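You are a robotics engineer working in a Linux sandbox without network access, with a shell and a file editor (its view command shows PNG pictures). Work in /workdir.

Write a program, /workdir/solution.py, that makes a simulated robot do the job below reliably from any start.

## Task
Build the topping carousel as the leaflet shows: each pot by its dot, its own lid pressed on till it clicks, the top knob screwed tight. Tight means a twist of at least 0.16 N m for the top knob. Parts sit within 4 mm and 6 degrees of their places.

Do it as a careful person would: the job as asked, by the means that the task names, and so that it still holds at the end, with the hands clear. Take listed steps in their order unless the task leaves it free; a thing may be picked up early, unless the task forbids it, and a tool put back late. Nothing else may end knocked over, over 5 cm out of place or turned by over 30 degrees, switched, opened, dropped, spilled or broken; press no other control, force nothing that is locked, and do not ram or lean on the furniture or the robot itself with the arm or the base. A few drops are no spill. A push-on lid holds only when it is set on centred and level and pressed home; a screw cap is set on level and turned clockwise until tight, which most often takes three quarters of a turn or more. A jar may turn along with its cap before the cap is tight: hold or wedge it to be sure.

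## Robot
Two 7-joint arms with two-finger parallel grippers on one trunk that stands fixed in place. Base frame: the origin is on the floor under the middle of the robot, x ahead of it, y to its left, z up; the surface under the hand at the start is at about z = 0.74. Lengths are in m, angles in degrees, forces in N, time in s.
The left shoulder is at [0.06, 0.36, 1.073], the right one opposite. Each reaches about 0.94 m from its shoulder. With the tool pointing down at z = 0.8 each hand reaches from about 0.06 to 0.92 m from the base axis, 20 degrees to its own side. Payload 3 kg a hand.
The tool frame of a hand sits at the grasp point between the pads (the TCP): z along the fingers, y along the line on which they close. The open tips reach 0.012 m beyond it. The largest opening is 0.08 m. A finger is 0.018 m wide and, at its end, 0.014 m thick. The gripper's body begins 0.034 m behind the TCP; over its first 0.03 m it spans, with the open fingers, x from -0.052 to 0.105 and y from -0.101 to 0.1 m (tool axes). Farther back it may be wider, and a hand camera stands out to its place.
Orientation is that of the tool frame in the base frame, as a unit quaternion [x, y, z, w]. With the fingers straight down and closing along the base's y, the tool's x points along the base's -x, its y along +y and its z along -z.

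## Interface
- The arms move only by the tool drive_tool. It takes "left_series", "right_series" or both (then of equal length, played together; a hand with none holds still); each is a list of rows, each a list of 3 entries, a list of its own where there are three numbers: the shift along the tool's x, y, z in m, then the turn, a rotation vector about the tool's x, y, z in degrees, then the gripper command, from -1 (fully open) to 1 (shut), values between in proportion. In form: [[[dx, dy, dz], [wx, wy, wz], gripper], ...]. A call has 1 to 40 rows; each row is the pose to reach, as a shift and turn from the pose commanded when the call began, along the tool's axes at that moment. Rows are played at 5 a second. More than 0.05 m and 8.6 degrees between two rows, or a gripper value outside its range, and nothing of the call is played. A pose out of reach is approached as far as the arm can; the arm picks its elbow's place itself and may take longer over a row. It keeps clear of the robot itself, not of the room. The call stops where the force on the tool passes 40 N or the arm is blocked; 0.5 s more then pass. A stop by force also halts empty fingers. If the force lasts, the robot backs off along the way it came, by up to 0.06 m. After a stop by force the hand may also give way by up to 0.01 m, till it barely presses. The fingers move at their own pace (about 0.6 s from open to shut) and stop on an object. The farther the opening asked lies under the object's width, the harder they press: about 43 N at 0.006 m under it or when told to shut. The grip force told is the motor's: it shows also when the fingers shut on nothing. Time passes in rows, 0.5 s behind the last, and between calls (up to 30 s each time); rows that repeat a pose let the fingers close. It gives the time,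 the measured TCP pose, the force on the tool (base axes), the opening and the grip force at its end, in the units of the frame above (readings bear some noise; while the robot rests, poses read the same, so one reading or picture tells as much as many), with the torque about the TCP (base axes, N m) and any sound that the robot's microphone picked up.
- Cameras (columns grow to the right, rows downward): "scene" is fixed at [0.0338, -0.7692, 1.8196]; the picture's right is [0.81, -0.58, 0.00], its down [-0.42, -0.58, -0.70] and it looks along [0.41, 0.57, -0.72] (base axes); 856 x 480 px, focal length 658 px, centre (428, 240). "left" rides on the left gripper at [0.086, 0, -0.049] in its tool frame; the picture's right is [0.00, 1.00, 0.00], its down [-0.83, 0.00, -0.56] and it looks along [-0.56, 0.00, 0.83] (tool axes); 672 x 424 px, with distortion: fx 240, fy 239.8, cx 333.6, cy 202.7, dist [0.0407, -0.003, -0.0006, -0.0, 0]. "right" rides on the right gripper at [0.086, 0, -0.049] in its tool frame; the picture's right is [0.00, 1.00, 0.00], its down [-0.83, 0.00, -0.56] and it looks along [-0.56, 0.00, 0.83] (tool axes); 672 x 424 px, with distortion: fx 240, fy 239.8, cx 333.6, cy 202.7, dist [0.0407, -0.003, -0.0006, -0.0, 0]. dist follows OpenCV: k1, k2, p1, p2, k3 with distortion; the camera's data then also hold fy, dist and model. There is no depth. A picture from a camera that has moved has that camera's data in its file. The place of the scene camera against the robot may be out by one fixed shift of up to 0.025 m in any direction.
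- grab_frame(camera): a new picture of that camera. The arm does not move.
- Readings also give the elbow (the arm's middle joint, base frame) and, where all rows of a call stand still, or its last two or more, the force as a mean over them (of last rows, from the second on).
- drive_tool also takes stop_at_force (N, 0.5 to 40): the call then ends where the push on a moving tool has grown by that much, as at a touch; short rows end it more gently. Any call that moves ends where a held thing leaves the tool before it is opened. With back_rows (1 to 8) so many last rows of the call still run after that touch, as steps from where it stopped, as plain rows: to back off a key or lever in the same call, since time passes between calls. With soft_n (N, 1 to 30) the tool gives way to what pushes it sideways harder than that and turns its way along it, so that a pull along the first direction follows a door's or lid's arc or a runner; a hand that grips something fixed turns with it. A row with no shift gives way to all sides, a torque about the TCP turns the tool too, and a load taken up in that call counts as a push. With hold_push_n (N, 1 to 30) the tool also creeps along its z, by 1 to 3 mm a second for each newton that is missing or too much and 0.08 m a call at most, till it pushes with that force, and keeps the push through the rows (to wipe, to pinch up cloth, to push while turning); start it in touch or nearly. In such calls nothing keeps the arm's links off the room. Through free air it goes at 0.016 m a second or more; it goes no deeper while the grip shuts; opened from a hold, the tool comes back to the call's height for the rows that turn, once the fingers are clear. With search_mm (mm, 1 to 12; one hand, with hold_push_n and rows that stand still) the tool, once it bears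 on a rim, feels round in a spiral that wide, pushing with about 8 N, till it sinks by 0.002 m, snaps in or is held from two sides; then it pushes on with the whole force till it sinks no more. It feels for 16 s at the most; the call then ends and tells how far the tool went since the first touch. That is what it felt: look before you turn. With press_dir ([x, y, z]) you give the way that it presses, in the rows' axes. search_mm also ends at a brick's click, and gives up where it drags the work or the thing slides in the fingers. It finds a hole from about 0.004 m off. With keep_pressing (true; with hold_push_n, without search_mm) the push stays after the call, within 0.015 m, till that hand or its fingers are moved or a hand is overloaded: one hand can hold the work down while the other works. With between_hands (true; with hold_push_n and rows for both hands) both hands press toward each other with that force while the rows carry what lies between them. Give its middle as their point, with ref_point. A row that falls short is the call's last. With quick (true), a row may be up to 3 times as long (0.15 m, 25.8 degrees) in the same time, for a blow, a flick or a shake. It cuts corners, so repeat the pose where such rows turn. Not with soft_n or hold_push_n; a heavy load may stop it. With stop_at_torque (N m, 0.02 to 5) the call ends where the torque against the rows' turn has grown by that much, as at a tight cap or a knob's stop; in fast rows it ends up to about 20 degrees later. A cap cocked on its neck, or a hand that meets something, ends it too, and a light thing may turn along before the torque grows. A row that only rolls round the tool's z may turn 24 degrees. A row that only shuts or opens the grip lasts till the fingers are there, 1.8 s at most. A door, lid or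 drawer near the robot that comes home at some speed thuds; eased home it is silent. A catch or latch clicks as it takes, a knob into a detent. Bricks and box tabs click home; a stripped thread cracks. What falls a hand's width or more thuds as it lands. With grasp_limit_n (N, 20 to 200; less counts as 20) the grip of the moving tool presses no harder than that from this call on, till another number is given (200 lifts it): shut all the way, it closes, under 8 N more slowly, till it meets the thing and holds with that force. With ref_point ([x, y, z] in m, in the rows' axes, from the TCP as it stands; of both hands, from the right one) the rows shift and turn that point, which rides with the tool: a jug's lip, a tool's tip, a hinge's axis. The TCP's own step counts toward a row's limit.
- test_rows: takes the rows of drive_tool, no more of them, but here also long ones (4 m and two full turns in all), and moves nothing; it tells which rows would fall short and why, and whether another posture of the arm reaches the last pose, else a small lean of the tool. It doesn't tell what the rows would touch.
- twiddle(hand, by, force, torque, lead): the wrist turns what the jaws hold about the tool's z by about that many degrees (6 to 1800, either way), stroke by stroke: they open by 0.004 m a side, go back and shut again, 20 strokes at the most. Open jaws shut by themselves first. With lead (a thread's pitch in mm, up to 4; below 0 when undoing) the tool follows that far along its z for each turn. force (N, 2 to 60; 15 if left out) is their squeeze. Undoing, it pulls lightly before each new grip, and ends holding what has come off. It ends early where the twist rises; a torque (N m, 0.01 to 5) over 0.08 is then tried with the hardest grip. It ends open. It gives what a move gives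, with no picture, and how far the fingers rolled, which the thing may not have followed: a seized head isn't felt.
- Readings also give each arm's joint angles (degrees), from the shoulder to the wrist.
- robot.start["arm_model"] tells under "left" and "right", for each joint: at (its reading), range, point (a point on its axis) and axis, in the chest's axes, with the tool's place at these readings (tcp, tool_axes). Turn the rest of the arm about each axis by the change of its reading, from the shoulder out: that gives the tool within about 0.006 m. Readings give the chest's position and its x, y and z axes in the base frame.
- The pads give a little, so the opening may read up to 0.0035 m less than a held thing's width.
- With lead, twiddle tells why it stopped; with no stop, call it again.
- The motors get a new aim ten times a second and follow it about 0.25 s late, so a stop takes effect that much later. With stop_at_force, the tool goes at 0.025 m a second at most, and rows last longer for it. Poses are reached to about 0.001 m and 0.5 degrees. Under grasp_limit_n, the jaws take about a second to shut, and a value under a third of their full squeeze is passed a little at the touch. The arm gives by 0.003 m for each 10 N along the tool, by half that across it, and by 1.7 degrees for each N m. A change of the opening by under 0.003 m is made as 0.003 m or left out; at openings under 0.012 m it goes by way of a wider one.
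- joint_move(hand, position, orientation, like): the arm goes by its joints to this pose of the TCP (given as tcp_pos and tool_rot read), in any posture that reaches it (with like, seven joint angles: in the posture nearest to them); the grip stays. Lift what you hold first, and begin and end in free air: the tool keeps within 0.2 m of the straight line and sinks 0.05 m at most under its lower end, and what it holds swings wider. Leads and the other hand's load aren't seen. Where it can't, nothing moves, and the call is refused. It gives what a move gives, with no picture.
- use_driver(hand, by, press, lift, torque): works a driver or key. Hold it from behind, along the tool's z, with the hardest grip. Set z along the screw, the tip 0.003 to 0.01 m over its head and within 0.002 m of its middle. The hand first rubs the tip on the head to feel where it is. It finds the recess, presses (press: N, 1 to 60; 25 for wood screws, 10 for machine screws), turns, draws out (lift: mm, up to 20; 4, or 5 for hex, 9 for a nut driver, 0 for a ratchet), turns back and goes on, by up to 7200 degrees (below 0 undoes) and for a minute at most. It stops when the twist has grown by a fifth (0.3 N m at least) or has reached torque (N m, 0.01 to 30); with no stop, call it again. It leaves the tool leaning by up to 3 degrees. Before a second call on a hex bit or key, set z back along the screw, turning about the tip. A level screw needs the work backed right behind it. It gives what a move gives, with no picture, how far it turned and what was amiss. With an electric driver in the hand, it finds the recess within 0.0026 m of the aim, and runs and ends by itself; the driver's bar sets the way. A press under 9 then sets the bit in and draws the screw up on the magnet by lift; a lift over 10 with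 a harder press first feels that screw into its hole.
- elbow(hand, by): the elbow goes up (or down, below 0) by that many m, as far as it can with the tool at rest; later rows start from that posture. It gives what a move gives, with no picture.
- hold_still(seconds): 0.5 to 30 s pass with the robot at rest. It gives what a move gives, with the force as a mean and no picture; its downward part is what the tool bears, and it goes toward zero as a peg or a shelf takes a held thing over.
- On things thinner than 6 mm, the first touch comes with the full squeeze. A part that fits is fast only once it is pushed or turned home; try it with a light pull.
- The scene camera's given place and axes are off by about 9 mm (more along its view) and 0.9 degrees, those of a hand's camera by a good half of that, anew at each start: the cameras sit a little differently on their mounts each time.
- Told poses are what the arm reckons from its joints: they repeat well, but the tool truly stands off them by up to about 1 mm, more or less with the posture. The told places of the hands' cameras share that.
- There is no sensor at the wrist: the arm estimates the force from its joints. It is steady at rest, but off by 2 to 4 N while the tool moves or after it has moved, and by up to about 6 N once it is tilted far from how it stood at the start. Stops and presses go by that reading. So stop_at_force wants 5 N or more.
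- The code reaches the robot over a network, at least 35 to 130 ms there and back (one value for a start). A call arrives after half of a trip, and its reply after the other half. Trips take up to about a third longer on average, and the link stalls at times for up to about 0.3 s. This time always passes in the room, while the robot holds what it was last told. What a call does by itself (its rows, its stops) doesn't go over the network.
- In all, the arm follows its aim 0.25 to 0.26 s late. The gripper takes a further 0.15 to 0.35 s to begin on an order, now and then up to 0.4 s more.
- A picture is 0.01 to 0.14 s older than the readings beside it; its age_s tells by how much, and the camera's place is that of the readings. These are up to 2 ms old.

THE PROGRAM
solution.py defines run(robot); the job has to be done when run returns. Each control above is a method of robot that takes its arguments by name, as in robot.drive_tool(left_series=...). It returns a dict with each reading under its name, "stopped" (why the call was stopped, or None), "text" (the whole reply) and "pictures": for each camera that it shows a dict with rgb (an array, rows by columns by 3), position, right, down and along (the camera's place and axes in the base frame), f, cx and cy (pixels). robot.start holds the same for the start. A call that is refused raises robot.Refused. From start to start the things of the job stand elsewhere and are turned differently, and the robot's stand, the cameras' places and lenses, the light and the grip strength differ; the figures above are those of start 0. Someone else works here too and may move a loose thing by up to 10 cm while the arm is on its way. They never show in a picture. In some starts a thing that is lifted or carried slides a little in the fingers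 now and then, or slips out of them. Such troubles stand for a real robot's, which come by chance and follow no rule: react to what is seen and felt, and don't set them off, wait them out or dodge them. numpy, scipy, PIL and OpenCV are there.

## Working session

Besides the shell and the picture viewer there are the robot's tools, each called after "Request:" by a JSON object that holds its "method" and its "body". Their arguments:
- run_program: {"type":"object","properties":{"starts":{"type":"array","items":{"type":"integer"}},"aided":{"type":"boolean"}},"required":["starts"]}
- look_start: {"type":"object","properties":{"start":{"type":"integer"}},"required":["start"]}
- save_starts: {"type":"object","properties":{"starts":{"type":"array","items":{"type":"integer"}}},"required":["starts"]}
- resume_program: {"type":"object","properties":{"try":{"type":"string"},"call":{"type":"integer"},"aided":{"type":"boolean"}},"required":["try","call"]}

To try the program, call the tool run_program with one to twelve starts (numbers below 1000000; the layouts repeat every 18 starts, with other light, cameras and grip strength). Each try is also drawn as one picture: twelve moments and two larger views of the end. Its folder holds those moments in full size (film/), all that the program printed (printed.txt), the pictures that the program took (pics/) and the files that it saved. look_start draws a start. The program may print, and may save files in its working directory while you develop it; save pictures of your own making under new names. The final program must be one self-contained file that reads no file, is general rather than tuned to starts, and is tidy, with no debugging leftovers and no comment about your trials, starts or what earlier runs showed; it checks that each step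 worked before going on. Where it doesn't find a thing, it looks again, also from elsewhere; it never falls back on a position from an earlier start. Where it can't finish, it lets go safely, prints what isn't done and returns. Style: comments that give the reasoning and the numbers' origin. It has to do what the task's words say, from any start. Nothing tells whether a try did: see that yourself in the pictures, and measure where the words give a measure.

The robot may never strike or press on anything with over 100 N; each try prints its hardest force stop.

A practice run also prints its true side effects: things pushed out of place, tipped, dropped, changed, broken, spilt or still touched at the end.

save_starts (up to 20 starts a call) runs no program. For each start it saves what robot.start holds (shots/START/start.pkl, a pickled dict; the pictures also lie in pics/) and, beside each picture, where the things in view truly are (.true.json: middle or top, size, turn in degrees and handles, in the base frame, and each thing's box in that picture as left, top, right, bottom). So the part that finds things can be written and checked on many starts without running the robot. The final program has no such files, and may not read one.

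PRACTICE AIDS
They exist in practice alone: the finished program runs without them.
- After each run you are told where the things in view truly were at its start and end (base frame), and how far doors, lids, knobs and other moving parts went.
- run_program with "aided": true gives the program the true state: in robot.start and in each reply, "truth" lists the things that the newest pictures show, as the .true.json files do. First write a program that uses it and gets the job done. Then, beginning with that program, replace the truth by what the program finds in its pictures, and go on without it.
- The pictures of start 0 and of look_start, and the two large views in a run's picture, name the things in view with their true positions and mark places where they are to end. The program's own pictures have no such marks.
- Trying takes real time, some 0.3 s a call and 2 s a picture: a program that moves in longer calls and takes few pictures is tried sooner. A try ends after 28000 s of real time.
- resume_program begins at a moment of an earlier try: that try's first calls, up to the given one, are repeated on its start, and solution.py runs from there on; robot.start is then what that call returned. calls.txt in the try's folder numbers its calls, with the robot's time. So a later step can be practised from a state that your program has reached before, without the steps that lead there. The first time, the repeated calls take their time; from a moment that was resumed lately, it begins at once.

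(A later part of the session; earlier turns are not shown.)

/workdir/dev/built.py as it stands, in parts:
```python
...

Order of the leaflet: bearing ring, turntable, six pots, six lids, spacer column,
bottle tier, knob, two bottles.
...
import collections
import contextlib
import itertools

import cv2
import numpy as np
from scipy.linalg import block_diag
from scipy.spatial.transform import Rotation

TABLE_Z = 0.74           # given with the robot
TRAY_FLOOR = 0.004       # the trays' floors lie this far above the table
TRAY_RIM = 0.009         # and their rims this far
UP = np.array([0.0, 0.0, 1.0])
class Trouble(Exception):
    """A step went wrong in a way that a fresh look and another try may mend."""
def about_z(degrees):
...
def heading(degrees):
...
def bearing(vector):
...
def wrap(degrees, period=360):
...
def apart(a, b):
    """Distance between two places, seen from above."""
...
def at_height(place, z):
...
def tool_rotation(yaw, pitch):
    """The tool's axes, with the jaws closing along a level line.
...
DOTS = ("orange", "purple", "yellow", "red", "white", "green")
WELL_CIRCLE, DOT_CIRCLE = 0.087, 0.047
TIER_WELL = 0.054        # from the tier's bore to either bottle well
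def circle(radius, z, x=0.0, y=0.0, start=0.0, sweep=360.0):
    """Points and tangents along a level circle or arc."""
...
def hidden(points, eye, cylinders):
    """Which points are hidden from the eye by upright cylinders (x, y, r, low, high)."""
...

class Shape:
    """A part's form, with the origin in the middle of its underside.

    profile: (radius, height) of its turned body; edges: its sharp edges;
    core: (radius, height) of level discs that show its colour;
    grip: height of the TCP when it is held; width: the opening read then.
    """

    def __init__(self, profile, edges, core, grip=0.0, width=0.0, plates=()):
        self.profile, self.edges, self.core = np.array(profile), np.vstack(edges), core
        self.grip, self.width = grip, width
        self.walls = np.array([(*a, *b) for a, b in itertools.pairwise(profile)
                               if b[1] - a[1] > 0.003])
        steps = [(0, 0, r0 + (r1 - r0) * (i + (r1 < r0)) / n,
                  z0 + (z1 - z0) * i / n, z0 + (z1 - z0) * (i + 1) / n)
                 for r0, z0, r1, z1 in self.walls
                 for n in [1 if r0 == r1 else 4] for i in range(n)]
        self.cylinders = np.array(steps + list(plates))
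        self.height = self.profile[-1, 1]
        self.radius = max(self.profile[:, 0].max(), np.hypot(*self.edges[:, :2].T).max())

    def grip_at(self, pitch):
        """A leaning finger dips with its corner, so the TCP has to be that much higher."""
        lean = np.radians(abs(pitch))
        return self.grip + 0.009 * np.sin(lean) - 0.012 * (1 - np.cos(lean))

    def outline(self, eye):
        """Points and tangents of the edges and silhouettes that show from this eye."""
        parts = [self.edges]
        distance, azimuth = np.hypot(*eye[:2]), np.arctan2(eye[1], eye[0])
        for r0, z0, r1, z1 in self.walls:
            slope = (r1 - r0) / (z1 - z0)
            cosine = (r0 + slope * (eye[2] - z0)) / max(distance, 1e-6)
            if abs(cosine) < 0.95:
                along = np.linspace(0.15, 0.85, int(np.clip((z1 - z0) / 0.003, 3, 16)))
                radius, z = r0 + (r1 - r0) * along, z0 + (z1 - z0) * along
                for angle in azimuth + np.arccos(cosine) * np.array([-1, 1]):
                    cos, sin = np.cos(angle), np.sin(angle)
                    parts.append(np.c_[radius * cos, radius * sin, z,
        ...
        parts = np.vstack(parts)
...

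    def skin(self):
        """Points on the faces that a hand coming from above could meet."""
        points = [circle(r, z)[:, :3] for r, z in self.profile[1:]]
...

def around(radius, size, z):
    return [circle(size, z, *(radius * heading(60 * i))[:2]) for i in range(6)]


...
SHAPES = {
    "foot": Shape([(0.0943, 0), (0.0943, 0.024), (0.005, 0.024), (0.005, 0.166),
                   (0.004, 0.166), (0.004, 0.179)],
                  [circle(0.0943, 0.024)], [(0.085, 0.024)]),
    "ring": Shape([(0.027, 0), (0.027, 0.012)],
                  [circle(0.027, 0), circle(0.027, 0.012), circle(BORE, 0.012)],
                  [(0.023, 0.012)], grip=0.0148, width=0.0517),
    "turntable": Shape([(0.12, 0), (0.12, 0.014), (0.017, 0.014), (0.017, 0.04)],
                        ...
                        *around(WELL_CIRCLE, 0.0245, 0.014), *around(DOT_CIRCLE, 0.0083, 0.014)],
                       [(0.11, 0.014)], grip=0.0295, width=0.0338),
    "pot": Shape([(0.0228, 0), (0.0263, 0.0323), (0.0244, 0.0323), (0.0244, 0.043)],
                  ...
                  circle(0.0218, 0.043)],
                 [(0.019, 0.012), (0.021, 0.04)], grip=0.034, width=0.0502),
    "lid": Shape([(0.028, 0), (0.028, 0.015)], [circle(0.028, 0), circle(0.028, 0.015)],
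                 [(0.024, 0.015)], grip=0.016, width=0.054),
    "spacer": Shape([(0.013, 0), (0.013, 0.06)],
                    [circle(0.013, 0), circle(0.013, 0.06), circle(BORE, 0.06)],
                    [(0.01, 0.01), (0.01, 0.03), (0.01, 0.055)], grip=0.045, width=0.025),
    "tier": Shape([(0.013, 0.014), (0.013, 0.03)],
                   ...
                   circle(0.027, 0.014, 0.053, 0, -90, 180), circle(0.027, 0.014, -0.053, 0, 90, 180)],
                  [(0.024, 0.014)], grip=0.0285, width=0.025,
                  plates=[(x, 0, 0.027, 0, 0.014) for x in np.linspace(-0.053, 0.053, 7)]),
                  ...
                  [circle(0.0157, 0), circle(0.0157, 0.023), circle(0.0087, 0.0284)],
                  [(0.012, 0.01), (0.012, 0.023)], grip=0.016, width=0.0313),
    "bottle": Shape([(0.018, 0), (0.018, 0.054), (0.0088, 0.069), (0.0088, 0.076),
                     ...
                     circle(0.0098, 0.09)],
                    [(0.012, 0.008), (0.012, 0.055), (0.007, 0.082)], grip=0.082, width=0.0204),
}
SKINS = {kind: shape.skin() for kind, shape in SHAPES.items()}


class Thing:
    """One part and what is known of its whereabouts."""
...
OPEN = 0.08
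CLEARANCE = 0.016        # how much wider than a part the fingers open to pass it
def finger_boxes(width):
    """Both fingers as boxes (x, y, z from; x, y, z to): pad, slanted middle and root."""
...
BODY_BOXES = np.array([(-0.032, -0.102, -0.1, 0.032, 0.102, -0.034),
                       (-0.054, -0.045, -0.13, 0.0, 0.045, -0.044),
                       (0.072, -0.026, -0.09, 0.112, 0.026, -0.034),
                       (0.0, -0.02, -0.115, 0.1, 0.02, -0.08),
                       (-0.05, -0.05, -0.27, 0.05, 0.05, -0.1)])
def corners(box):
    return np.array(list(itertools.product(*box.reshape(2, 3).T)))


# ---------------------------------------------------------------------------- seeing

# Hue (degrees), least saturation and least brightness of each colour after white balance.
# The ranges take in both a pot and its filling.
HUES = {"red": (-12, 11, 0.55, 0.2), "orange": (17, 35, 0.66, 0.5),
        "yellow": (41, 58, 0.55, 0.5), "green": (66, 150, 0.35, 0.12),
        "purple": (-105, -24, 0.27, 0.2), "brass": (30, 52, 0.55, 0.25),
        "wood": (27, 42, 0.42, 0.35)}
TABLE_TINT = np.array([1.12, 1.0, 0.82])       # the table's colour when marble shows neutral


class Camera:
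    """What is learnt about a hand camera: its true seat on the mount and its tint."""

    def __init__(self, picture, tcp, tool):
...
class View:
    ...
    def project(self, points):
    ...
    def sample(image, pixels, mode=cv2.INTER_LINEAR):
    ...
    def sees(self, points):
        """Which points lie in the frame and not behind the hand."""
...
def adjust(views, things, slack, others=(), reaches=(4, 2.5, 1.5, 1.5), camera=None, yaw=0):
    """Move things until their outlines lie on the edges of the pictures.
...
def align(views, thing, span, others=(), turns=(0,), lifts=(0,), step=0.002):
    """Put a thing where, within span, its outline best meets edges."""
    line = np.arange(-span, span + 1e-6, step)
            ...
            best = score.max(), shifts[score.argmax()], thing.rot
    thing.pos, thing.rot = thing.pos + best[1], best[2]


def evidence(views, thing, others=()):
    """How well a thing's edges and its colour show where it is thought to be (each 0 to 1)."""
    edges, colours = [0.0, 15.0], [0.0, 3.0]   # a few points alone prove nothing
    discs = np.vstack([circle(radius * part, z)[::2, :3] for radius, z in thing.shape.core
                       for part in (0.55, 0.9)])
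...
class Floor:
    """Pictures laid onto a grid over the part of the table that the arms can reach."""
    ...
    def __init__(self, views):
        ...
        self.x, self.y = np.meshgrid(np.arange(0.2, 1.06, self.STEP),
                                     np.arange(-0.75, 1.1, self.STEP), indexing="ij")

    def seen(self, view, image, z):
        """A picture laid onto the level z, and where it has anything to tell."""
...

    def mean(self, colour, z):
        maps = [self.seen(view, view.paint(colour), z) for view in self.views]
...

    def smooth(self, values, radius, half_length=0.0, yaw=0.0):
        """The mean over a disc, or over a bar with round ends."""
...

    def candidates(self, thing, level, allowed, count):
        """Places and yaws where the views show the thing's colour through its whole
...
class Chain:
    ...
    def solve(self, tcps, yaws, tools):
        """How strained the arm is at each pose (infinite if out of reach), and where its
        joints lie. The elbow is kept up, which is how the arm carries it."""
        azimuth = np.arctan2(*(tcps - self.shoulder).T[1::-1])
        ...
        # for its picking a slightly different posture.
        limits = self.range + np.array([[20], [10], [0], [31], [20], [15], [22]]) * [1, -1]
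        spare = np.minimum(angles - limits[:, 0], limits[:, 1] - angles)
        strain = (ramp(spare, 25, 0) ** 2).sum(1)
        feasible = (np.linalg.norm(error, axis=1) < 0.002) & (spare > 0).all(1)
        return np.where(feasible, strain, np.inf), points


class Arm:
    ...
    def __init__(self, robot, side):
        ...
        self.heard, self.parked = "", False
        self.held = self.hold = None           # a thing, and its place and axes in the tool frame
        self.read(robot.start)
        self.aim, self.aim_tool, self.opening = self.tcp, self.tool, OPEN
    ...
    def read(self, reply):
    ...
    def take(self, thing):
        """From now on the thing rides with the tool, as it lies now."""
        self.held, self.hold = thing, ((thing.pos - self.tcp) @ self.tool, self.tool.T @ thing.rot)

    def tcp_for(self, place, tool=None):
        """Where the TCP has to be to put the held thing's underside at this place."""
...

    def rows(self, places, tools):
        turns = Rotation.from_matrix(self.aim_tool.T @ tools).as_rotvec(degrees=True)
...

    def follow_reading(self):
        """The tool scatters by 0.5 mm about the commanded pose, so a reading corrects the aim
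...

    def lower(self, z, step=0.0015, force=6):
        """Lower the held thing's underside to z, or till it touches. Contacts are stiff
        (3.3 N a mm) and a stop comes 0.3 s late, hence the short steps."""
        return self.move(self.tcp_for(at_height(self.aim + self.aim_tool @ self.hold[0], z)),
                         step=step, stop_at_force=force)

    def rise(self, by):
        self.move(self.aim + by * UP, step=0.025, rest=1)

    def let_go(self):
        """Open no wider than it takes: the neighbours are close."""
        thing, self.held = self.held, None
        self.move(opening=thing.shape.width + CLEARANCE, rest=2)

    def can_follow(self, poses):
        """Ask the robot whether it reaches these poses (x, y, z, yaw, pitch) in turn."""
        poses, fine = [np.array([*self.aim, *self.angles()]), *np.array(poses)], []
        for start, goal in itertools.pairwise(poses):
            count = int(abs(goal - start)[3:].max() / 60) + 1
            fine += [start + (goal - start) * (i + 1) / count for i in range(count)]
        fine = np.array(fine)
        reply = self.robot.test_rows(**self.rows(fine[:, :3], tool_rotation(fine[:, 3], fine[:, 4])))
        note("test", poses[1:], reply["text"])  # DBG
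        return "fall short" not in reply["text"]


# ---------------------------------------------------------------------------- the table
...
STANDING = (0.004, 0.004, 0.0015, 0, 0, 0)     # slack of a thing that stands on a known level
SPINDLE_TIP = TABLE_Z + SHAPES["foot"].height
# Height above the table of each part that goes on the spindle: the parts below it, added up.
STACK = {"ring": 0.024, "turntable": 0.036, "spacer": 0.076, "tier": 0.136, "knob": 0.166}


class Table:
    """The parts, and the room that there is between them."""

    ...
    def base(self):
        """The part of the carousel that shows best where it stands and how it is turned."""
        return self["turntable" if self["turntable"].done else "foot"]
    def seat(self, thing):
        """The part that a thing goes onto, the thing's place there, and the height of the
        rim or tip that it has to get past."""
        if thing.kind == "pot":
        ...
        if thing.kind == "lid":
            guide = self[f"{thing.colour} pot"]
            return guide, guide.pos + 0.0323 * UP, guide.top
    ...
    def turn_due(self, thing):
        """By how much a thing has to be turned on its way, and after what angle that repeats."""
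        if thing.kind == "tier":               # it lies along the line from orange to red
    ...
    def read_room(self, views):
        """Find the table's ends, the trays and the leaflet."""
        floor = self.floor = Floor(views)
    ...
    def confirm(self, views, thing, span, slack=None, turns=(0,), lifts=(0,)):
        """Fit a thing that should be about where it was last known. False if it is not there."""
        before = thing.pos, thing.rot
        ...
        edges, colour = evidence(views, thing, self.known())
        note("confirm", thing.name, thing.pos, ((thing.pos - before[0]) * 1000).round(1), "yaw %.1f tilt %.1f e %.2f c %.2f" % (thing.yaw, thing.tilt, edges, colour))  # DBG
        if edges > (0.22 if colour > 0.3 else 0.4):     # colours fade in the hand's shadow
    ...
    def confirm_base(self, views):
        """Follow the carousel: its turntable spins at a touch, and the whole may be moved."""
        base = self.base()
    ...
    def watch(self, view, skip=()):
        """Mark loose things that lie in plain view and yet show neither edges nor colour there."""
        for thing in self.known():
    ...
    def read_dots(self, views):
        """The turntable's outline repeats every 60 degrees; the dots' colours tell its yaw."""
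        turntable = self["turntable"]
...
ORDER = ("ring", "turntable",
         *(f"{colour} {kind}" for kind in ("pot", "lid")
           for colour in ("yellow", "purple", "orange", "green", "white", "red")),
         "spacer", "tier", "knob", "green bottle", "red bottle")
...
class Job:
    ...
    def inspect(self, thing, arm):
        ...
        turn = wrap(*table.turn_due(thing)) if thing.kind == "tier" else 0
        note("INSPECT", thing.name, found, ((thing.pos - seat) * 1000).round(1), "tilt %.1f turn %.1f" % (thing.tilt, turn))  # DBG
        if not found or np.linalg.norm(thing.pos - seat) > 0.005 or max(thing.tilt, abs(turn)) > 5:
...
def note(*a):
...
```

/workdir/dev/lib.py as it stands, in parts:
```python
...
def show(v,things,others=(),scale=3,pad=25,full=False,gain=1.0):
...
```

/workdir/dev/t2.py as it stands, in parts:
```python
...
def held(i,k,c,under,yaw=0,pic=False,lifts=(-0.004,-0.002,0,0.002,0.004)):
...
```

View /workdir/dev/m.png

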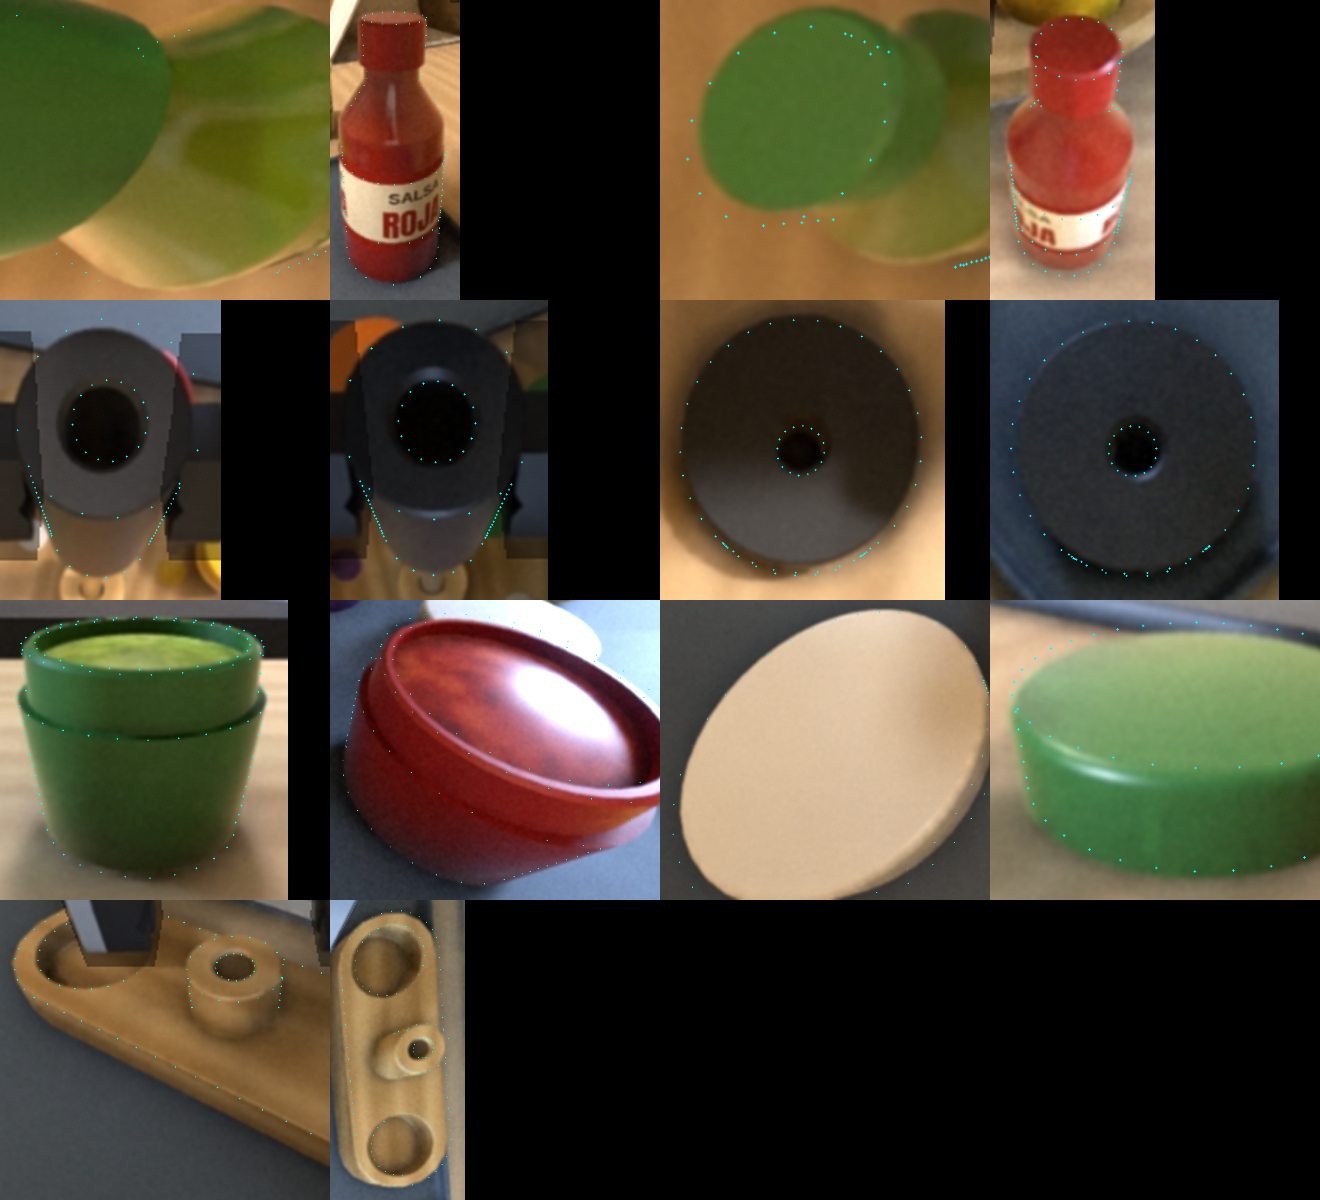

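```bash
cd /workdir/dev; cp -r src src_v1; cp built.py built_v1.py; python3 - <<'E'
import re
p='src/10_head.py'; s=open(p).read()
s=s.replace("import contextlib\nimport itertools\n","import contextlib\nimport copy\nimport itertools\n")
s=s.replace("from scipy.linalg import block_diag\n","from scipy.linalg import block_diag\n")
open(p,'w').write(s)

p='src/20_shapes.py'; s=open(p).read()
a=s.index('class Shape:'); b=s.index('    def outline(self, eye):')
s=s[:a]+'''class Shape:
    """A part's form, with the origin in the middle of its underside.

    profile: (radius, height) of its turned body; edges: its sharp edges;
    core: (radius, height) of level discs that show its colour;
    grip: where along its axis it is held, and the opening read then;
    fallen: the same for when it has fallen over.
    """

    def __init__(self, profile, edges, core, grip=None, fallen=None, plates=()):
        self.profile, self.edges, self.core = np.array(profile), np.vstack(edges), core
        self.grip, self.fallen = grip, fallen or grip
        self.walls = np.array([(*a, *b) for a, b in itertools.pairwise(profile)
                               if b[1] - a[1] > 0.003])
        steps = [(0, 0, r0 + (r1 - r0) * (i + (r1 < r0)) / n,
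                  z0 + (z1 - z0) * i / n, z0 + (z1 - z0) * (i + 1) / n)
                 for r0, z0, r1, z1 in self.walls
                 for n in [1 if r0 == r1 else 4] for i in range(n)]
        self.cylinders = np.array(steps + list(plates))
        self.pieces = [np.vstack([circle(radius, z, x, y)[:, :3] for z in (low, high)])
                       for x, y, radius, low, high in self.cylinders]
        self.height = self.profile[-1, 1]
        self.radius = max(np.hypot(*piece[:, :2].T).max() for piece in self.pieces)
        underside = [circle(radius, 0)[:, :3] for radius in np.arange(0.01, profile[0][0], 0.02)]
        self.skin = np.vstack(self.pieces + underside)[::2]

'''+s[b:]
a=s.index('\n    def skin(self):'); b=s.index('\n\ndef around(')
s=s[:a]+s[b:]
s=s.replace("grip=0.0148, width=0.0517),","grip=(0.0148, 0.0517), fallen=(0.006, 0.0525)),")
s=s.replace("grip=0.0295, width=0.0338)","grip=(0.0295, 0.0338))")
s=s.replace("grip=0.034, width=0.0502)","grip=(0.034, 0.0502), fallen=(0.03, 0.0502))")
s=s.replace('''    "lid": Shape([(0.028, 0), (0.028, 0.015)], [circle(0.028, 0), circle(0.028, 0.015)],
                 [(0.024, 0.015)], grip=0.016, width=0.054),''','''    "lid": Shape([(0.028, 0), (0.028, 0.015)],
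                 [circle(0.028, 0), circle(0.0245, 0), circle(0.028, 0.015)],
                 [(0.024, 0.015)], grip=(0.016, 0.054), fallen=(0.0075, 0.055)),''')
s=s.replace("grip=0.045, width=0.025)","grip=(0.045, 0.025))")
s=s.replace("grip=0.0285, width=0.025,","grip=(0.0285, 0.025),")
s=s.replace("grip=0.016, width=0.0313)","grip=(0.016, 0.0313))")
s=s.replace("(0.007, 0.082)], grip=0.082, width=0.0204),","(0.007, 0.082)],\n                    grip=(0.082, 0.0204), fallen=(0.045, 0.0355)),")
s=s.replace("SKINS = {kind: shape.skin() for kind, shape in SHAPES.items()}\n","")
a=s.index('class Thing:')
s=s[:a]+'''def dip(pitch):
    """How much lower a leaning fingertip (0.018 wide, 0.012 long) reaches than an upright one."""
    lean = np.radians(abs(pitch))
    return 0.009 * np.sin(lean) - 0.012 * (1 - np.cos(lean))


class Thing:
    """One part and what is known of its whereabouts."""

    def __init__(self, kind, colour):
        self.kind, self.colour, self.shape = kind, colour, SHAPES[kind]
        self.name = f"{colour} {kind}" if kind in ("pot", "lid", "bottle") else kind
        self.pos, self.rot = None, np.eye(3)
        self.done = self.doubted = False

    def put(self, pos, rot):
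        """The same thing in another pose."""
        other = copy.copy(self)
        other.pos, other.rot = pos, rot
        return other

    @property
    def yaw(self):
        return bearing(self.rot[:, 0])

    @property
    def tilt(self):
        return np.degrees(np.arccos(np.clip(self.rot[2, 2], -1, 1)))

    @property
    def top(self):
        return self.to_base(self.shape.skin)[:, 2].max()

    @property
    def bottom(self):
        return self.to_base(self.shape.skin)[:, 2].min()

    @property
    def width(self):
        return (self.shape.grip if self.tilt < 35 else self.shape.fallen)[1]

    def grip_point(self, pitch):
        if self.tilt < 35:
            return self.to_base([0, 0, self.shape.grip[0]]) + dip(pitch) * UP
        point = self.to_base([0, 0, self.shape.fallen[0]])
        return at_height(point, max(point[2], self.bottom + 0.016 + dip(pitch)))

    def to_base(self, points):
        return self.pos + np.asarray(points) @ self.rot.T

    def to_own(self, points):
        return (points - self.pos) @ self.rot

    def outline(self, view, others=()):
        """Edge points and tangents that this view should show, in the base frame."""
        own = self.shape.outline(self.to_own(view.eye))
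        points, tangents = self.to_base(own[:, :3]), own[:, 3:] @ self.rot.T
        keep = view.sees(points) & self.in_the_open(points, view, others)
        return points[keep], tangents[keep]

    def in_plain_view(self, view, others):
        whole = self.shape.outline(self.to_own(view.eye))
        return len(self.outline(view, others)[0]) > 0.7 * len(whole)

    def in_the_open(self, points, view, others):
        shown = np.ones(len(points), bool)
        for other in others:
            if other.name != self.name and apart(other.pos, self.pos) < other.shape.radius + 0.15:
                shown &= ~hidden(other.to_own(points), other.to_own(view.eye), other.shape.cylinders)
        return shown

'''
open(p,'w').write(s)

p='src/30_vision.py'; s=open(p).read()
s=s.replace('''    return np.array(list(itertools.product(*box.reshape(2, 3).T)))
''','''    return np.array(list(itertools.product(*box.reshape(2, 3).T)))


def surface(boxes, spacing):
    """Points all over the faces of some boxes."""
    points = []
    for box in boxes:
        lines = [np.linspace(a, b, int((b - a) / spacing) + 2) for a, b in box.reshape(2, 3).T]
        grid = np.stack(np.meshgrid(*lines), -1).reshape(-1, 3)
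        points.append(grid[((grid == box[:3]) | (grid == box[3:])).any(1)])
    return np.vstack(points)


BODY = surface(BODY_BOXES, 0.012)              # close enough for the spindle not to slip between
HALF_BALL = np.array([np.cos(drop) * heading(azimuth) - np.sin(drop) * UP
                      for drop in np.radians([0, 30, 60, 85]) for azimuth in range(0, 360, 30)])
''')
s=s.replace('''    """Put a thing where, within span, its outline best meets edges."""''','''    """Put a thing where, within span, its outline best meets edges, and tell how well it does."""''')
s=s.replace('''    thing.pos, thing.rot = thing.pos + best[1], best[2]
''','''    thing.pos, thing.rot = thing.pos + best[1], best[2]
    return best[0]
''')
s=s.replace('''def evidence(views, thing, others=()):
    """How well a thing's edges and its colour show where it is thought to be (each 0 to 1)."""
    edges, colours = [0.0, 15.0], [0.0, 3.0]   # a few points alone prove nothing
''','''def evidence(views, thing, others=(), ballast=15):
    """How well a thing's edges and its colour show where it is thought to be (each 0 to 1).

    A few points alone prove nothing, so some more, the ballast, count as missed.
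    """
    edges, colours = [0.0, ballast], [0.0, 3.0]
''')
s=s.replace('''                                     np.arange(-0.75, 1.1, self.STEP), indexing="ij")
''','''                                     np.arange(-0.75, 1.1, self.STEP), indexing="ij")
        self.points = np.stack([self.x, self.y], -1)
''')
a=s.index('    def mean(self, colour, z):'); b=s.index('    def smooth(')
s=s[:a]+'''    def mean(self, images, z):
        maps = [self.seen(view, image, z) for view, image in zip(self.views, images)]
        return sum(m * weight for m, weight in maps) / (sum(weight for _, weight in maps) + 0.1)

'''+s[b:]
a=s.index('    def candidates(self')
s=s[:a]+'''    def peaks(self, scores, count):
        """The best places, 0.03 m apart, in a stack of score maps, each with its map's number."""
        score, found = np.max(scores, 0), []
        while len(found) < count and score.max() > 0.05:
            best = np.unravel_index(score.argmax(), score.shape)
            found.append((self.points[best], np.argmax([layer[best] for layer in scores])))
            score[self.near(self.points[best], 0.03)] = 0
        return found

    def standing(self, thing, allowed):
        """Places and yaws where the views show the thing's colour through its whole
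        height, and not all round it."""
        paints = [view.paint(thing.colour) for view in self.views]
        cuts = [(radius, self.mean(paints, TABLE_Z + TRAY_FLOOR / 2 + z)) for radius, z in thing.shape.core]
        half_length, yaws = (TIER_WELL, range(0, 180, 15)) if thing.kind == "tier" else (0, [0])
        scores = []
        for yaw in yaws:
            inside = [self.smooth(cut, radius, half_length, yaw) for radius, cut in cuts]
            round_about = self.smooth(cuts[-1][1], cuts[-1][0] + 0.025, half_length, yaw)
            scores.append(allowed * ((np.mean(inside, 0) + np.min(inside, 0)) / 2 - 0.7 * round_about))
        return [(place, yaws[layer]) for place, layer in self.peaks(scores, 8)]

    def blobs(self, thing, others, heights):
        """Places, not far above the given heights, where the views agree on a patch of the
        thing's colour that no other thing accounts for."""
        paints = [view.paint(thing.colour).copy() for view in self.views]
        for (view, paint), other in itertools.product(zip(self.views, paints), others):
            for piece in other.shape.pieces * (other.colour == thing.colour):
                outline = view.project(other.to_base(piece)).round().astype(np.int32)
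                cv2.fillConvexPoly(paint, cv2.convexHull(outline), 0)
        radius, support = 0.8 * thing.shape.core[0][0], cv2.dilate(heights, np.ones((13, 13)))
        levels, scores = np.arange(TABLE_Z + 0.012, SPINDLE_TIP + 0.02, 0.01), []
        for z in levels:
            cut = self.mean(paints, z)
            scores.append((self.smooth(cut, radius) - 0.7 * self.smooth(cut, radius + 0.03))
                          * (z > heights) * (z < support + 0.04))
        return [at_height(place, levels[layer]) for place, layer in self.peaks(scores, 3)]


class Relief:
    """A map of heights in cells of 2 mm, to keep the hands clear of things."""

    STEP, CORNER, SIZE = 0.002, np.array([0.1, -0.9]), (560, 1100)

    def __init__(self, heights):
        self.heights = np.full(self.SIZE, heights, np.float32)

    @classmethod
    def cells(cls, points):
        return np.clip(((points[..., :2] - cls.CORNER) / cls.STEP).round().astype(np.int32),
                       0, np.subtract(cls.SIZE, 1))

    def at(self, points):
        return self.heights[tuple(np.moveaxis(self.cells(points), -1, 0))]

    def draw(self, points, z):
        """Set the height under a convex body."""
        cv2.fillConvexPoly(self.heights, cv2.convexHull(np.int32(self.cells(points)[:, ::-1])), float(z))

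    def widened(self, margin):
        size = 2 * round(margin / self.STEP) + 1
        return Relief(cv2.dilate(self.heights, cv2.getStructuringElement(cv2.MORPH_ELLIPSE, (size, size))))

'''
open(p,'w').write(s)

p='src/20_shapes.py'; s=open(p).read()
s=s.replace('''}


def dip''','''}
SPINDLE_TIP = TABLE_Z + SHAPES["foot"].height
# Height above the table of each part that goes on the spindle: the parts below it, added up.
STACK = {"ring": 0.024, "turntable": 0.036, "spacer": 0.076, "tier": 0.136, "knob": 0.166}


def dip''')
open(p,'w').write(s)

p='src/40_arm.py'; s=open(p).read()
s=s.replace('''        """How strained the arm is at each pose (infinite if out of reach), and where its
        joints lie. The elbow is kept up, which is how the arm carries it."""''','''        """How strained the arm is at each pose (infinite if out of reach), where its joints
        lie, and their angles, with the elbow straight up."""''')
s=s.replace('''        limits = self.range + np.array([[20], [10], [0], [31], [20], [15], [22]]) * [1, -1]
''','''        limits = self.range + [(20, -20), (10, -10), (0, 0), (31, -10), (20, -20), (15, -15), (22, -22)]
''')
s=s.replace("        return np.where(feasible, strain, np.inf), points\n","        return np.where(feasible, strain, np.inf), points, angles\n")
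s=s.replace('''        self.held = self.hold = None           # a thing, and its place and axes in the tool frame
''','''        # The thing in the fingers: its place and axes in the tool frame, and the opening on it.
        self.held = self.hold = self.span = None
''')
s=s.replace('''        self.held, self.hold = thing, ((thing.pos - self.tcp) @ self.tool, self.tool.T @ thing.rot)
''','''        self.held, self.span = thing, self.width
        self.hold = (thing.pos - self.tcp) @ self.tool, self.tool.T @ thing.rot
''')
a=s.index('    def rows(self'); b=s.index('    def follow_reading(')
s=s[:a]+'''    def order(self, control, **arguments):
        try:
            reply = getattr(self.robot, control)(**arguments)
        except self.robot.Refused as refusal:
            raise Trouble(f"the robot refused: {refusal}") from refusal
        self.read(reply)
        return reply

    def move(self, place=None, yaw=None, pitch=None, opening=None, step=0.045, rest=0, via=(), **options):
        """Go in straight lines, then stay for some rows. True if a touch ended the move."""
        start = np.array([*self.aim, *self.angles()])
        goal = start.copy()
        for part, value in ((slice(3), place), (3, yaw), (4, pitch)):
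            goal[part] = start[part] if value is None else value
        self.opening = self.opening if opening is None else opening
        self.parked = False
        poses = []
        for a, b in itertools.pairwise([start, *via, goal]):
            # A row may turn 8.6 degrees; 7 leaves room to take out a small sideways lean.
            count = int(max(np.linalg.norm((b - a)[:3]) / step, np.linalg.norm((b - a)[3:]) / 7)) + 1
            poses.extend(np.linspace(a, b, count + 1)[1:])
        poses = np.array(poses + [goal] * rest)
        while len(poses):
            # A call takes 40 rows, and its turns have to stay under half a turn.
            count = (np.linalg.norm(poses[:40, 3:] - poses[0, 3:], axis=1) < 150).sum()
            if self.play(poses[:count], options):
                return True
            poses = poses[count:]
        return False

    def play(self, poses, options):
        origin, tools = self.aim, tool_rotation(poses[:, 3], poses[:, 4])
        turns = Rotation.from_matrix(self.aim_tool.T @ tools).as_rotvec(degrees=True)
        grip = float(np.clip(1 - 2 * self.opening / OPEN, -1, 1))
        rows = [[shift.tolist(), turn.tolist(), grip]
                for shift, turn in zip((poses[:, :3] - origin) @ self.aim_tool, turns)]
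        reply = self.order("drive_tool", **{f"{self.side}_series": rows}, **options)
        note(self, reply, poses[-1], options)  # DBG
        stopped, short = reply["stopped"], "out of reach" in reply["text"]
        self.aim, self.aim_tool = poses[-1, :3], tools[-1]
        if stopped and "row's line" in stopped:
            along = (self.aim - origin) / (np.linalg.norm(self.aim - origin) + 1e-9)
            self.aim = origin + along * (along @ (self.tcp - origin))
        elif stopped or short or "search_mm" in options:
            self.aim, self.aim_tool = self.tcp, self.tool
        else:
            self.follow_reading()
        if self.held and self.width < self.span - 0.006:
            self.held.doubted, self.held = True, None
            raise Trouble("it slipped out of the fingers")
        if short:
            raise Trouble("a pose was out of reach")
        if stopped and not options:
            raise Trouble(stopped)
        return bool(stopped)

    def straighten(self, place, yaw):
        """Go there by the joints and end with the elbow up. Under rows it wanders round, and
        near the shoulder it can flip over, until a joint is at its end."""
        tool = tool_rotation([yaw], [0])
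        angles = self.chain.solve(np.array([place]), [yaw], tool)[2][0]
        self.order("joint_move", hand=self.side, position=list(place), like=angles.tolist(),
                   orientation=Rotation.from_matrix(tool[0]).as_quat().tolist())
        self.aim, self.aim_tool = np.array(place), tool[0]
        self.follow_reading()
        note("straighten", self.side, self.joints)  # DBG

'''+s[b:]
a=s.index('    def lower(self')
s=s[:a]+'''    def lower(self, z, step=0.0015, force=6):
        """Lower the held thing's underside to z, or till it touches. Contacts are stiff
        (3.3 N a mm) and a stop comes 0.3 s late, hence the short steps."""
        return self.move(self.tcp_for(at_height(self.aim + self.aim_tool @ self.hold[0], z)),
                         step=step, stop_at_force=force)

    def rise(self, by):
        self.move(self.aim + by * UP, step=0.025, rest=1)

    def let_go(self):
        """Open no wider than it takes: the neighbours are close."""
        self.held = None
        self.move(opening=self.span + CLEARANCE, rest=2)

    def body(self, poses, width):
        """For poses (x, y, z, yaw, pitch): the strain, and points all over hand, load and forearm."""
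        tools = tool_rotation(poses[:, 3], poses[:, 4])
        strain, joints, _ = self.chain.solve(poses[:, :3], poses[:, 3], tools)
        load = [self.hold[0] + self.held.shape.skin @ self.hold[1].T] if self.held else []
        own = np.vstack([surface(finger_boxes(width), 0.006), BODY, *load])
        # Balls of 0.06 m round the last joint and of 0.08 m from the wrist to the elbow.
        balls = [joints[:, 6:] + 0.06 * HALF_BALL]
        balls += [middle + 0.08 * HALF_BALL for middle in np.linspace(joints[:, 4:5], joints[:, 3:4], 6)]
        return strain, np.hstack([poses[:, None, :3] + own @ tools.transpose(0, 2, 1), *balls])

'''
open(p,'w').write(s)
E
cat > src/50_table.py <<'E'

# ---------------------------------------------------------------------------- the table

LEAFLET_HEIGHT, LEAFLET_LEAN = 0.27, 0.52      # it goes back 0.52 m for each m up
YAW_STEP = 10                                  # grips are chosen among yaws this far apart
BERTH = 0.014                                  # a gap this wide counts as wholly safe


class Table:
    """The parts, and the room that there is between them."""

    def __init__(self):
        kinds = [("foot", "white"), ("ring", "black"), ("turntable", "wood"), ("spacer", "black"),
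                 ("tier", "wood"), ("knob", "brass"), ("bottle", "green"), ("bottle", "red"),
                 *itertools.product(("pot", "lid"), DOTS)]
        self.things = [Thing(kind, colour) for kind, colour in kinds]
        self["foot"].done = True               # it stays where it stands
        self.ground = Relief(TABLE_Z)          # the table and the trays' floors
        self.fixed = Relief(0)                 # the trays' rims and the leaflet
        self.right_end, self.left_end, self.far_end = -2.0, 2.0, 2.0
        self.first_yaw = None

    def __getitem__(self, name):
        return next(thing for thing in self.things if thing.name == name)

    def known(self):
        return [thing for thing in self.things if thing.pos is not None]

    def level(self, place):
        return float(self.ground.at(place))

    def base(self):
        """The part of the carousel that shows best where it stands and how it is turned."""
        return self["turntable" if self["turntable"].done else "foot"]

    def seat(self, thing):
        """The part that a thing goes onto, the thing's place there, and the height of the
        rim or tip that it has to get past."""
        if thing.kind == "pot":
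            guide = self["turntable"]
            well = WELL_CIRCLE * heading(60 * DOTS.index(thing.colour))
            return guide, guide.to_base(well + 0.0045 * UP), guide.pos[2] + 0.014
        if thing.kind == "lid":
            guide = self[f"{thing.colour} pot"]
            return guide, guide.pos + 0.0323 * UP, guide.top
        if thing.kind == "bottle":
            # The leaflet has the red bottle over the orange pot, the green one over the red pot.
            guide = self["tier"]
            side = np.sign(guide.rot[:, 0] @ self["turntable"].rot[:, 0])
            side *= 1 if thing.colour == "red" else -1
            return guide, guide.to_base([side * TIER_WELL, 0, 0.003]), guide.pos[2] + 0.014
        guide = self["tier"] if thing.kind == "knob" else self.base()
        return guide, at_height(guide.pos, TABLE_Z + STACK[thing.kind]), SPINDLE_TIP

    def turn_due(self, thing):
        """By how much a thing has to be turned on its way, and after what angle that repeats."""
        if thing.kind == "tier":               # it lies along the line from orange to red
            return self["turntable"].yaw - thing.yaw, 180
        if thing.kind == "turntable":          # it lay as the leaflet draws it
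            return self.first_yaw - thing.yaw, 360
        return 0, YAW_STEP

    def seated(self, thing):
        """Whether a thing is home. Its seat holds it to 1 mm; one that has missed it stands
        0.01 m higher, or leans."""
        off = thing.pos - self.seat(thing)[1]
        turn = wrap(*self.turn_due(thing)) if thing.kind == "tier" else 0
        note("SEATED", thing.name, (off * 1000).round(1), "tilt %.1f turn %.1f" % (thing.tilt, turn))  # DBG
        return abs(off).max() < 0.005 and thing.tilt < 6 and abs(turn) < 4

    # ------------------------------------------------------------------------ room to move

    def read_room(self, views):
        """Find the table's ends, the trays and the leaflet."""
        floor = Floor(views)
        laid = [floor.seen(view, np.log(view.image * view.camera.gain + 1), TABLE_Z) for view in views]

        # The table's grain runs along y and stripes it every 0.02 m; walls and floor have none.
        grain = np.zeros(floor.x.shape, np.float32)
        for shade, weight in laid:
            fine, coarse = (cv2.GaussianBlur(np.float32(shade.mean(2)), (0, 0), sigmaX=2, sigmaY=blur)
                            for blur in (0.6, 2.0))
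            whole = cv2.erode(np.float32(weight > 0.5), np.ones((9, 9)))
            grain = np.maximum(grain, cv2.medianBlur(abs(fine - coarse), 5) * whole)
        grained = floor.smooth(np.float32(grain > 0.007), 0.012) > 0.5
        across = grained[(floor.x[:, 0] > 0.3) & (floor.x[:, 0] < 0.65)].mean(0) > 0.6
        self.right_end, self.left_end = np.percentile(floor.y[0, across], [0, 100])
        top = self.inland(floor.points) > 0

        # The logarithm of blue over red is about -0.3 to -0.7 on the table, above 0 on a tray.
        cool = (sum((shade[..., 2] - shade[..., 0]) * weight for shade, weight in laid)
                - 0.1) / (sum(weight for _, weight in laid) + 0.1)
        back = self["turntable"].pos[0] + 0.215            # the turntable lies on a tray
        slate = (cool > -0.12) & top & (floor.x < back) & ~floor.near(self["foot"].pos, 0.11)
        trays = [cv2.minAreaRect(patch) for patch in self.patches(floor, slate, 0.012)]
        trays = [tray for tray in trays if min(tray[1]) > 0.25]    # both are about 0.32 m square
        for middle, size, angle in trays:
            outer, inner = (cv2.boxPoints((middle, np.subtract(size, less), angle)) for less in (0, 0.012))
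            self.ground.draw(outer, TABLE_Z + TRAY_FLOOR)
            self.fixed.draw(outer, TABLE_Z + TRAY_RIM)
            self.fixed.draw(inner, 0)

        # The leaflet stands behind the trays, 0.2 to 0.4 cooler than the table beside it.
        back = max((cv2.boxPoints(tray)[:, 0].max() for tray in trays), default=back)
        paper = (cool > np.median(cool[:, across], 1)[:, None] + 0.16) & (floor.x > back) & top
        self.far_end = floor.x.max()
        for patch in self.patches(floor, paper, 0.02):
            front = np.percentile(patch[:, 0], 1)
            sides = np.percentile(patch[patch[:, 0] < front + 0.03, 1], [0, 100]) + [-0.01, 0.01]
            self.far_end = front + LEAFLET_LEAN * LEAFLET_HEIGHT + 0.02
            for rise in np.arange(0, LEAFLET_HEIGHT, 0.01):
                strip = itertools.product((front + LEAFLET_LEAN * rise, self.far_end), sides)
                self.fixed.draw(np.array(list(strip)), TABLE_Z + rise + 0.01)
            note("leaflet", front, sides)  # DBG
        note("room", self.right_end, self.left_end, self.far_end, [np.round(tray[0] + tray[1], 3) for tray in trays])  # DBG

    @staticmethod
    def patches(floor, mask, least_area):
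        joined = cv2.morphologyEx(np.uint8(mask), cv2.MORPH_CLOSE, np.ones((5, 5)))
        count, labels = cv2.connectedComponents(joined)
        patches = [np.float32(floor.points[labels == i]) for i in range(1, count)]
        return [patch for patch in patches if len(patch) * floor.STEP ** 2 > least_area]

    def inland(self, points):
        """How far places lie from the table's nearest end; its front is at x = 0.25 or nearer."""
        x, y = points[..., 0], points[..., 1]
        return np.min([x - 0.25, self.far_end - x, y - self.right_end, self.left_end - y], 0)

    def off_walls(self, points):
        """The least gap of each set of points to the walls beyond the left and the far end."""
        return np.minimum(self.left_end + 0.015 - points[..., 1], self.far_end - points[..., 0]).min(-1)

    def relief(self, skip=()):
        """The heights of all that stands on the ground."""
        relief = Relief(self.fixed.heights)
        pieces = [thing.to_base(piece) for thing in self.known() if thing not in skip
                  for piece in thing.shape.pieces]
        for piece in sorted(pieces, key=lambda piece: piece[:, 2].max()):
            relief.draw(piece, piece[:, 2].max())
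        return relief

    def judge(self, arm, poses, width, skip=()):
        """For poses (x, y, z, yaw, pitch): the arm's strain, and the least gap to anything on
        the way down to them."""
        strain, points = arm.body(poses, width)
        z, relief, gaps = points[..., 2], self.relief(skip), np.zeros(len(poses))
        clear = np.isfinite(strain) & (z > self.ground.at(points) + 0.002).all(1)
        for margin in (0.002, 0.004, 0.006, 0.01, BERTH):
            clear[clear] = (z[clear] > relief.widened(margin).at(points[clear]) + margin).all(1)
            gaps[clear] = margin
        return strain, np.minimum(gaps, self.off_walls(points))

    def free_spots(self, thing, wish):
        """Flat places with room for the thing and the fingers, those near the wish first."""
        bare = np.uint8(self.relief([thing]).heights == 0)
        room = Relief(Relief.STEP * cv2.distanceTransform(bare, cv2.DIST_L2, 5))
        spots = np.array(list(itertools.product(np.arange(0.3, 1, 0.02), np.arange(-0.7, 1, 0.02))))
        room = np.minimum(room.at(spots), self.inland(spots) - 0.02) - thing.shape.radius
        cost = np.where(room > 0.01, np.linalg.norm(spots - wish, axis=1) - 3 * np.minimum(room, 0.08), np.inf)
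        found = []
        while len(found) < 10 and np.isfinite(cost).any():
            spot = spots[cost.argmin()]
            found.append(at_height(spot, self.level(spot)))
            cost[np.linalg.norm(spots - spot, axis=1) < 0.07] = np.inf
        return found

    # ------------------------------------------------------------------------ following things

    def slack(self, thing):
        """How far a thing may be off, along and about x, y and z."""
        spin = 5 if thing.kind in ("tier", "turntable") else 0
        if thing.done or thing.tilt < 0.01 and abs(thing.pos[2] - self.level(thing.pos)) < 0.005:
            return 0.004, 0.004, 0.0015, 0, 0, spin
        return 0.004, 0.004, 0.003, 4, 4, 4

    def confirm(self, views, thing, span, slack=None, turns=(0,), lifts=(0,)):
        """Fit a thing that should be about where it was last known. False if it is not there."""
        before = thing.pos, thing.rot
        align(views, thing, span, self.known(), turns, lifts, step=max(0.0015, span / 25))
        adjust(views, [thing], slack or self.slack(thing), self.known())
        edges, colour = evidence(views, thing, self.known())
        note("confirm", thing.name, thing.pos, ((thing.pos - before[0]) * 1000).round(1), "yaw %.1f tilt %.1f e %.2f c %.2f" % (thing.yaw, thing.tilt, edges, colour))  # DBG
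        if edges > (0.22 if colour > 0.3 else 0.4):     # colours fade in the hand's shadow
            thing.doubted = False
            return True
        thing.pos, thing.rot = before
        return False

    def confirm_base(self, views):
        """Follow the carousel: its turntable spins at a touch, and the whole may be moved."""
        base = self.base()
        pos, rot = base.pos, base.rot
        spins = base.kind == "turntable"
        slack = (0.004, 0.004, 0, 0, 0, 5 * spins)
        for span, turns in ((0.005, range(-6, 7, 2)), (0.11, range(-30, 30, 4))):
            if self.confirm(views, base, span, slack, turns if spins else (0,)):
                break
        else:
            return False
        if spins:
            self.read_dots(views)
        turn = base.rot @ rot.T
        for thing in self.known():
            if thing.done and thing is not base:
                thing.pos, thing.rot = base.pos + turn @ (thing.pos - pos), turn @ thing.rot
        return True

    def watch(self, view, skip=()):
        """Mark loose things that lie in plain view and yet show neither edges nor colour there."""
        for thing in self.known():
            loose = not thing.done or thing.kind in ("pot", "bottle")
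            steep = apart(view.eye, thing.pos) < 1.5 * (view.eye[2] - thing.top)
            if loose and steep and thing not in skip and thing.in_plain_view(view, self.known()):
                if max(evidence([view], thing, self.known())) < 0.22:
                    note("doubt", thing.name, evidence([view], thing, self.known()))  # DBG
                    thing.doubted = True

    def search(self, views, things):
        """Find things that stand upright on the ground, anywhere that the views show."""
        floor, trials = Floor(views), []
        for thing in things:
            thing.pos = None
        allowed = (self.inland(floor.points) > 0) & (self.relief().at(floor.points) < TABLE_Z + 0.01)
        for thing in things:
            for place, yaw in floor.standing(thing, allowed):
                trial = thing.put(at_height(place, self.level(place)), about_z(yaw))
                near = [view for view in views if apart(view.eye, place) < 1.2 * (view.eye[2] - TABLE_Z)]
                turns = {"tier": range(-9, 10, 3), "turntable": range(0, 60, 4)}.get(thing.kind, [0])
                align(near, trial, 0.012, self.known(), turns, step=0.003)
                align(near, trial, 0.002, self.known(), step=0.001)
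                edges, colour = evidence(near, trial, self.known())
                note("  trial", thing.name, trial.pos, "e %.2f c %.2f" % (edges, colour))  # DBG
                if edges > 0.22 and colour > 0.3:
                    trials.append((edges * np.sqrt(colour), thing, trial, near))
        for _, thing, trial, near in sorted(trials, key=lambda entry: -entry[0]):
            clash = any(apart(other.pos, trial.pos) < 0.8 * (other.shape.profile[0, 0] + trial.shape.profile[0, 0])
                        for other in self.known())
            if thing.pos is None and not clash:
                thing.pos, thing.rot, thing.doubted = trial.pos, trial.rot, False
                adjust(near, [thing], self.slack(thing), self.known(), reaches=(2.5, 1.5))
                if thing.kind == "turntable":
                    self.read_dots(near)
                note("found", thing.name, thing.pos, thing.yaw, _)  # DBG

    def search_fallen(self, views, thing):
        """Find a thing that may stand, lie or lean on anything, or have dropped into its seat."""
        self.search(views, [thing])
        trials = [thing.put(thing.pos, thing.rot)] if thing.pos is not None else []
        thing.pos, others = None, [other for other in self.known() if other is not thing]
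        floor, flat = Floor(views), thing.kind in ("tier", "turntable")
        spins = {"tier": range(0, 180, 15), "turntable": range(0, 60, 15)}.get(thing.kind, [0])
        # Ring and spacer are alike at both ends; the two wide parts don't turn over.
        tilts = range(0, 46 if flat else 91 if thing.kind in ("ring", "spacer") else 181, 15)
        turns = [Rotation.from_rotvec(tilt * heading(azimuth), degrees=True).as_matrix() @ about_z(spin)
                 for tilt in tilts for spin in spins for azimuth
                 in np.linspace(0, 360, max(1, round(24 * np.sin(np.radians(tilt)))), endpoint=False)]
        heights = np.maximum(self.relief().at(floor.points), self.ground.at(floor.points))
        heights[self.inland(floor.points) < 0] = np.inf
        middle = 0.007 if flat else thing.shape.height / 2
        starts = [[thing.put(place - middle * turn[:, 2], turn) for turn in turns]
                  for place in floor.blobs(thing, others, heights)]
        if all(self[name].done for name in ORDER[:ORDER.index(thing.name)]):
            starts.append([thing.put(self.seat(thing)[1], about_z(spin)) for spin in spins])
        for poses in starts:
            near = sorted(views, key=lambda view: np.linalg.norm(view.eye - poses[0].pos))[:4]
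            scores = [align(near, pose, 0.012, others, lifts=np.arange(-0.012, 0.013, 0.004), step=0.003)
                      for pose in poses]
            for index in np.argsort(scores)[-8:]:
                adjust(near, [poses[index]], (0.01, 0.01, 0.01, 15, 15, 15), others, (5, 4, 3, 2, 1.5, 1.5))
                trials.append(poses[index])

        # Heavy ballast favours the pose that explains the most edges, such as those inside a lid.
        best = 0.0
        for number, trial in enumerate(trials):
            near = sorted(views, key=lambda view: np.linalg.norm(view.eye - trial.pos))[:4]
            edges, colour = evidence(near, trial, others)
            merit = evidence(near, trial, others, ballast=40 * len(near))[0] * np.sqrt(colour)
            note("  trial", thing.name, trial.pos, "tilt %.0f e %.2f c %.2f m %.3f" % (trial.tilt, edges, colour, merit))  # DBG
            if edges > 0.22 and colour > 0.25 and trial.bottom > TABLE_Z - 0.004 and merit > best:
                thing.pos, thing.rot, best = trial.pos, trial.rot, merit
        if thing.pos is None:
            return
        if thing.tilt > 90 and thing.kind in ("ring", "spacer"):
            thing.pos, thing.rot = thing.to_base(thing.shape.height * UP), thing.rot * [1, -1, -1]
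        if thing.tilt < 4 and abs(thing.pos[2] - self.level(thing.pos)) < 0.004:
            thing.rot = about_z(thing.yaw)
        if thing.kind == "turntable":
            self.read_dots(views)
        note("fallen", thing.name, thing.pos, thing.rot[:, 2], "tilt %.0f m %.3f" % (thing.tilt, best))  # DBG

    def read_dots(self, views):
        """The turntable's outline repeats every 60 degrees; the dots' colours tell its yaw."""
        turntable = self["turntable"]
        dots = turntable.to_base([DOT_CIRCLE * heading(60 * i) + 0.014 * UP for i in range(6)])
        votes = np.zeros((6, 6))
        for view in views:
            shown = view.sees(dots) & turntable.in_the_open(dots, view, self.known())
            votes += [view.sample(view.paint(colour), view.project(dots)) * shown for colour in DOTS]
        scores = [np.trace(np.roll(votes, -steps, 1)) for steps in range(6)]
        note("dots", np.round(scores, 1))  # DBG
        if max(scores) > scores[0] + 1:
            turntable.rot = turntable.rot @ about_z(60 * np.argmax(scores))

E
```

```text
(no output)
```

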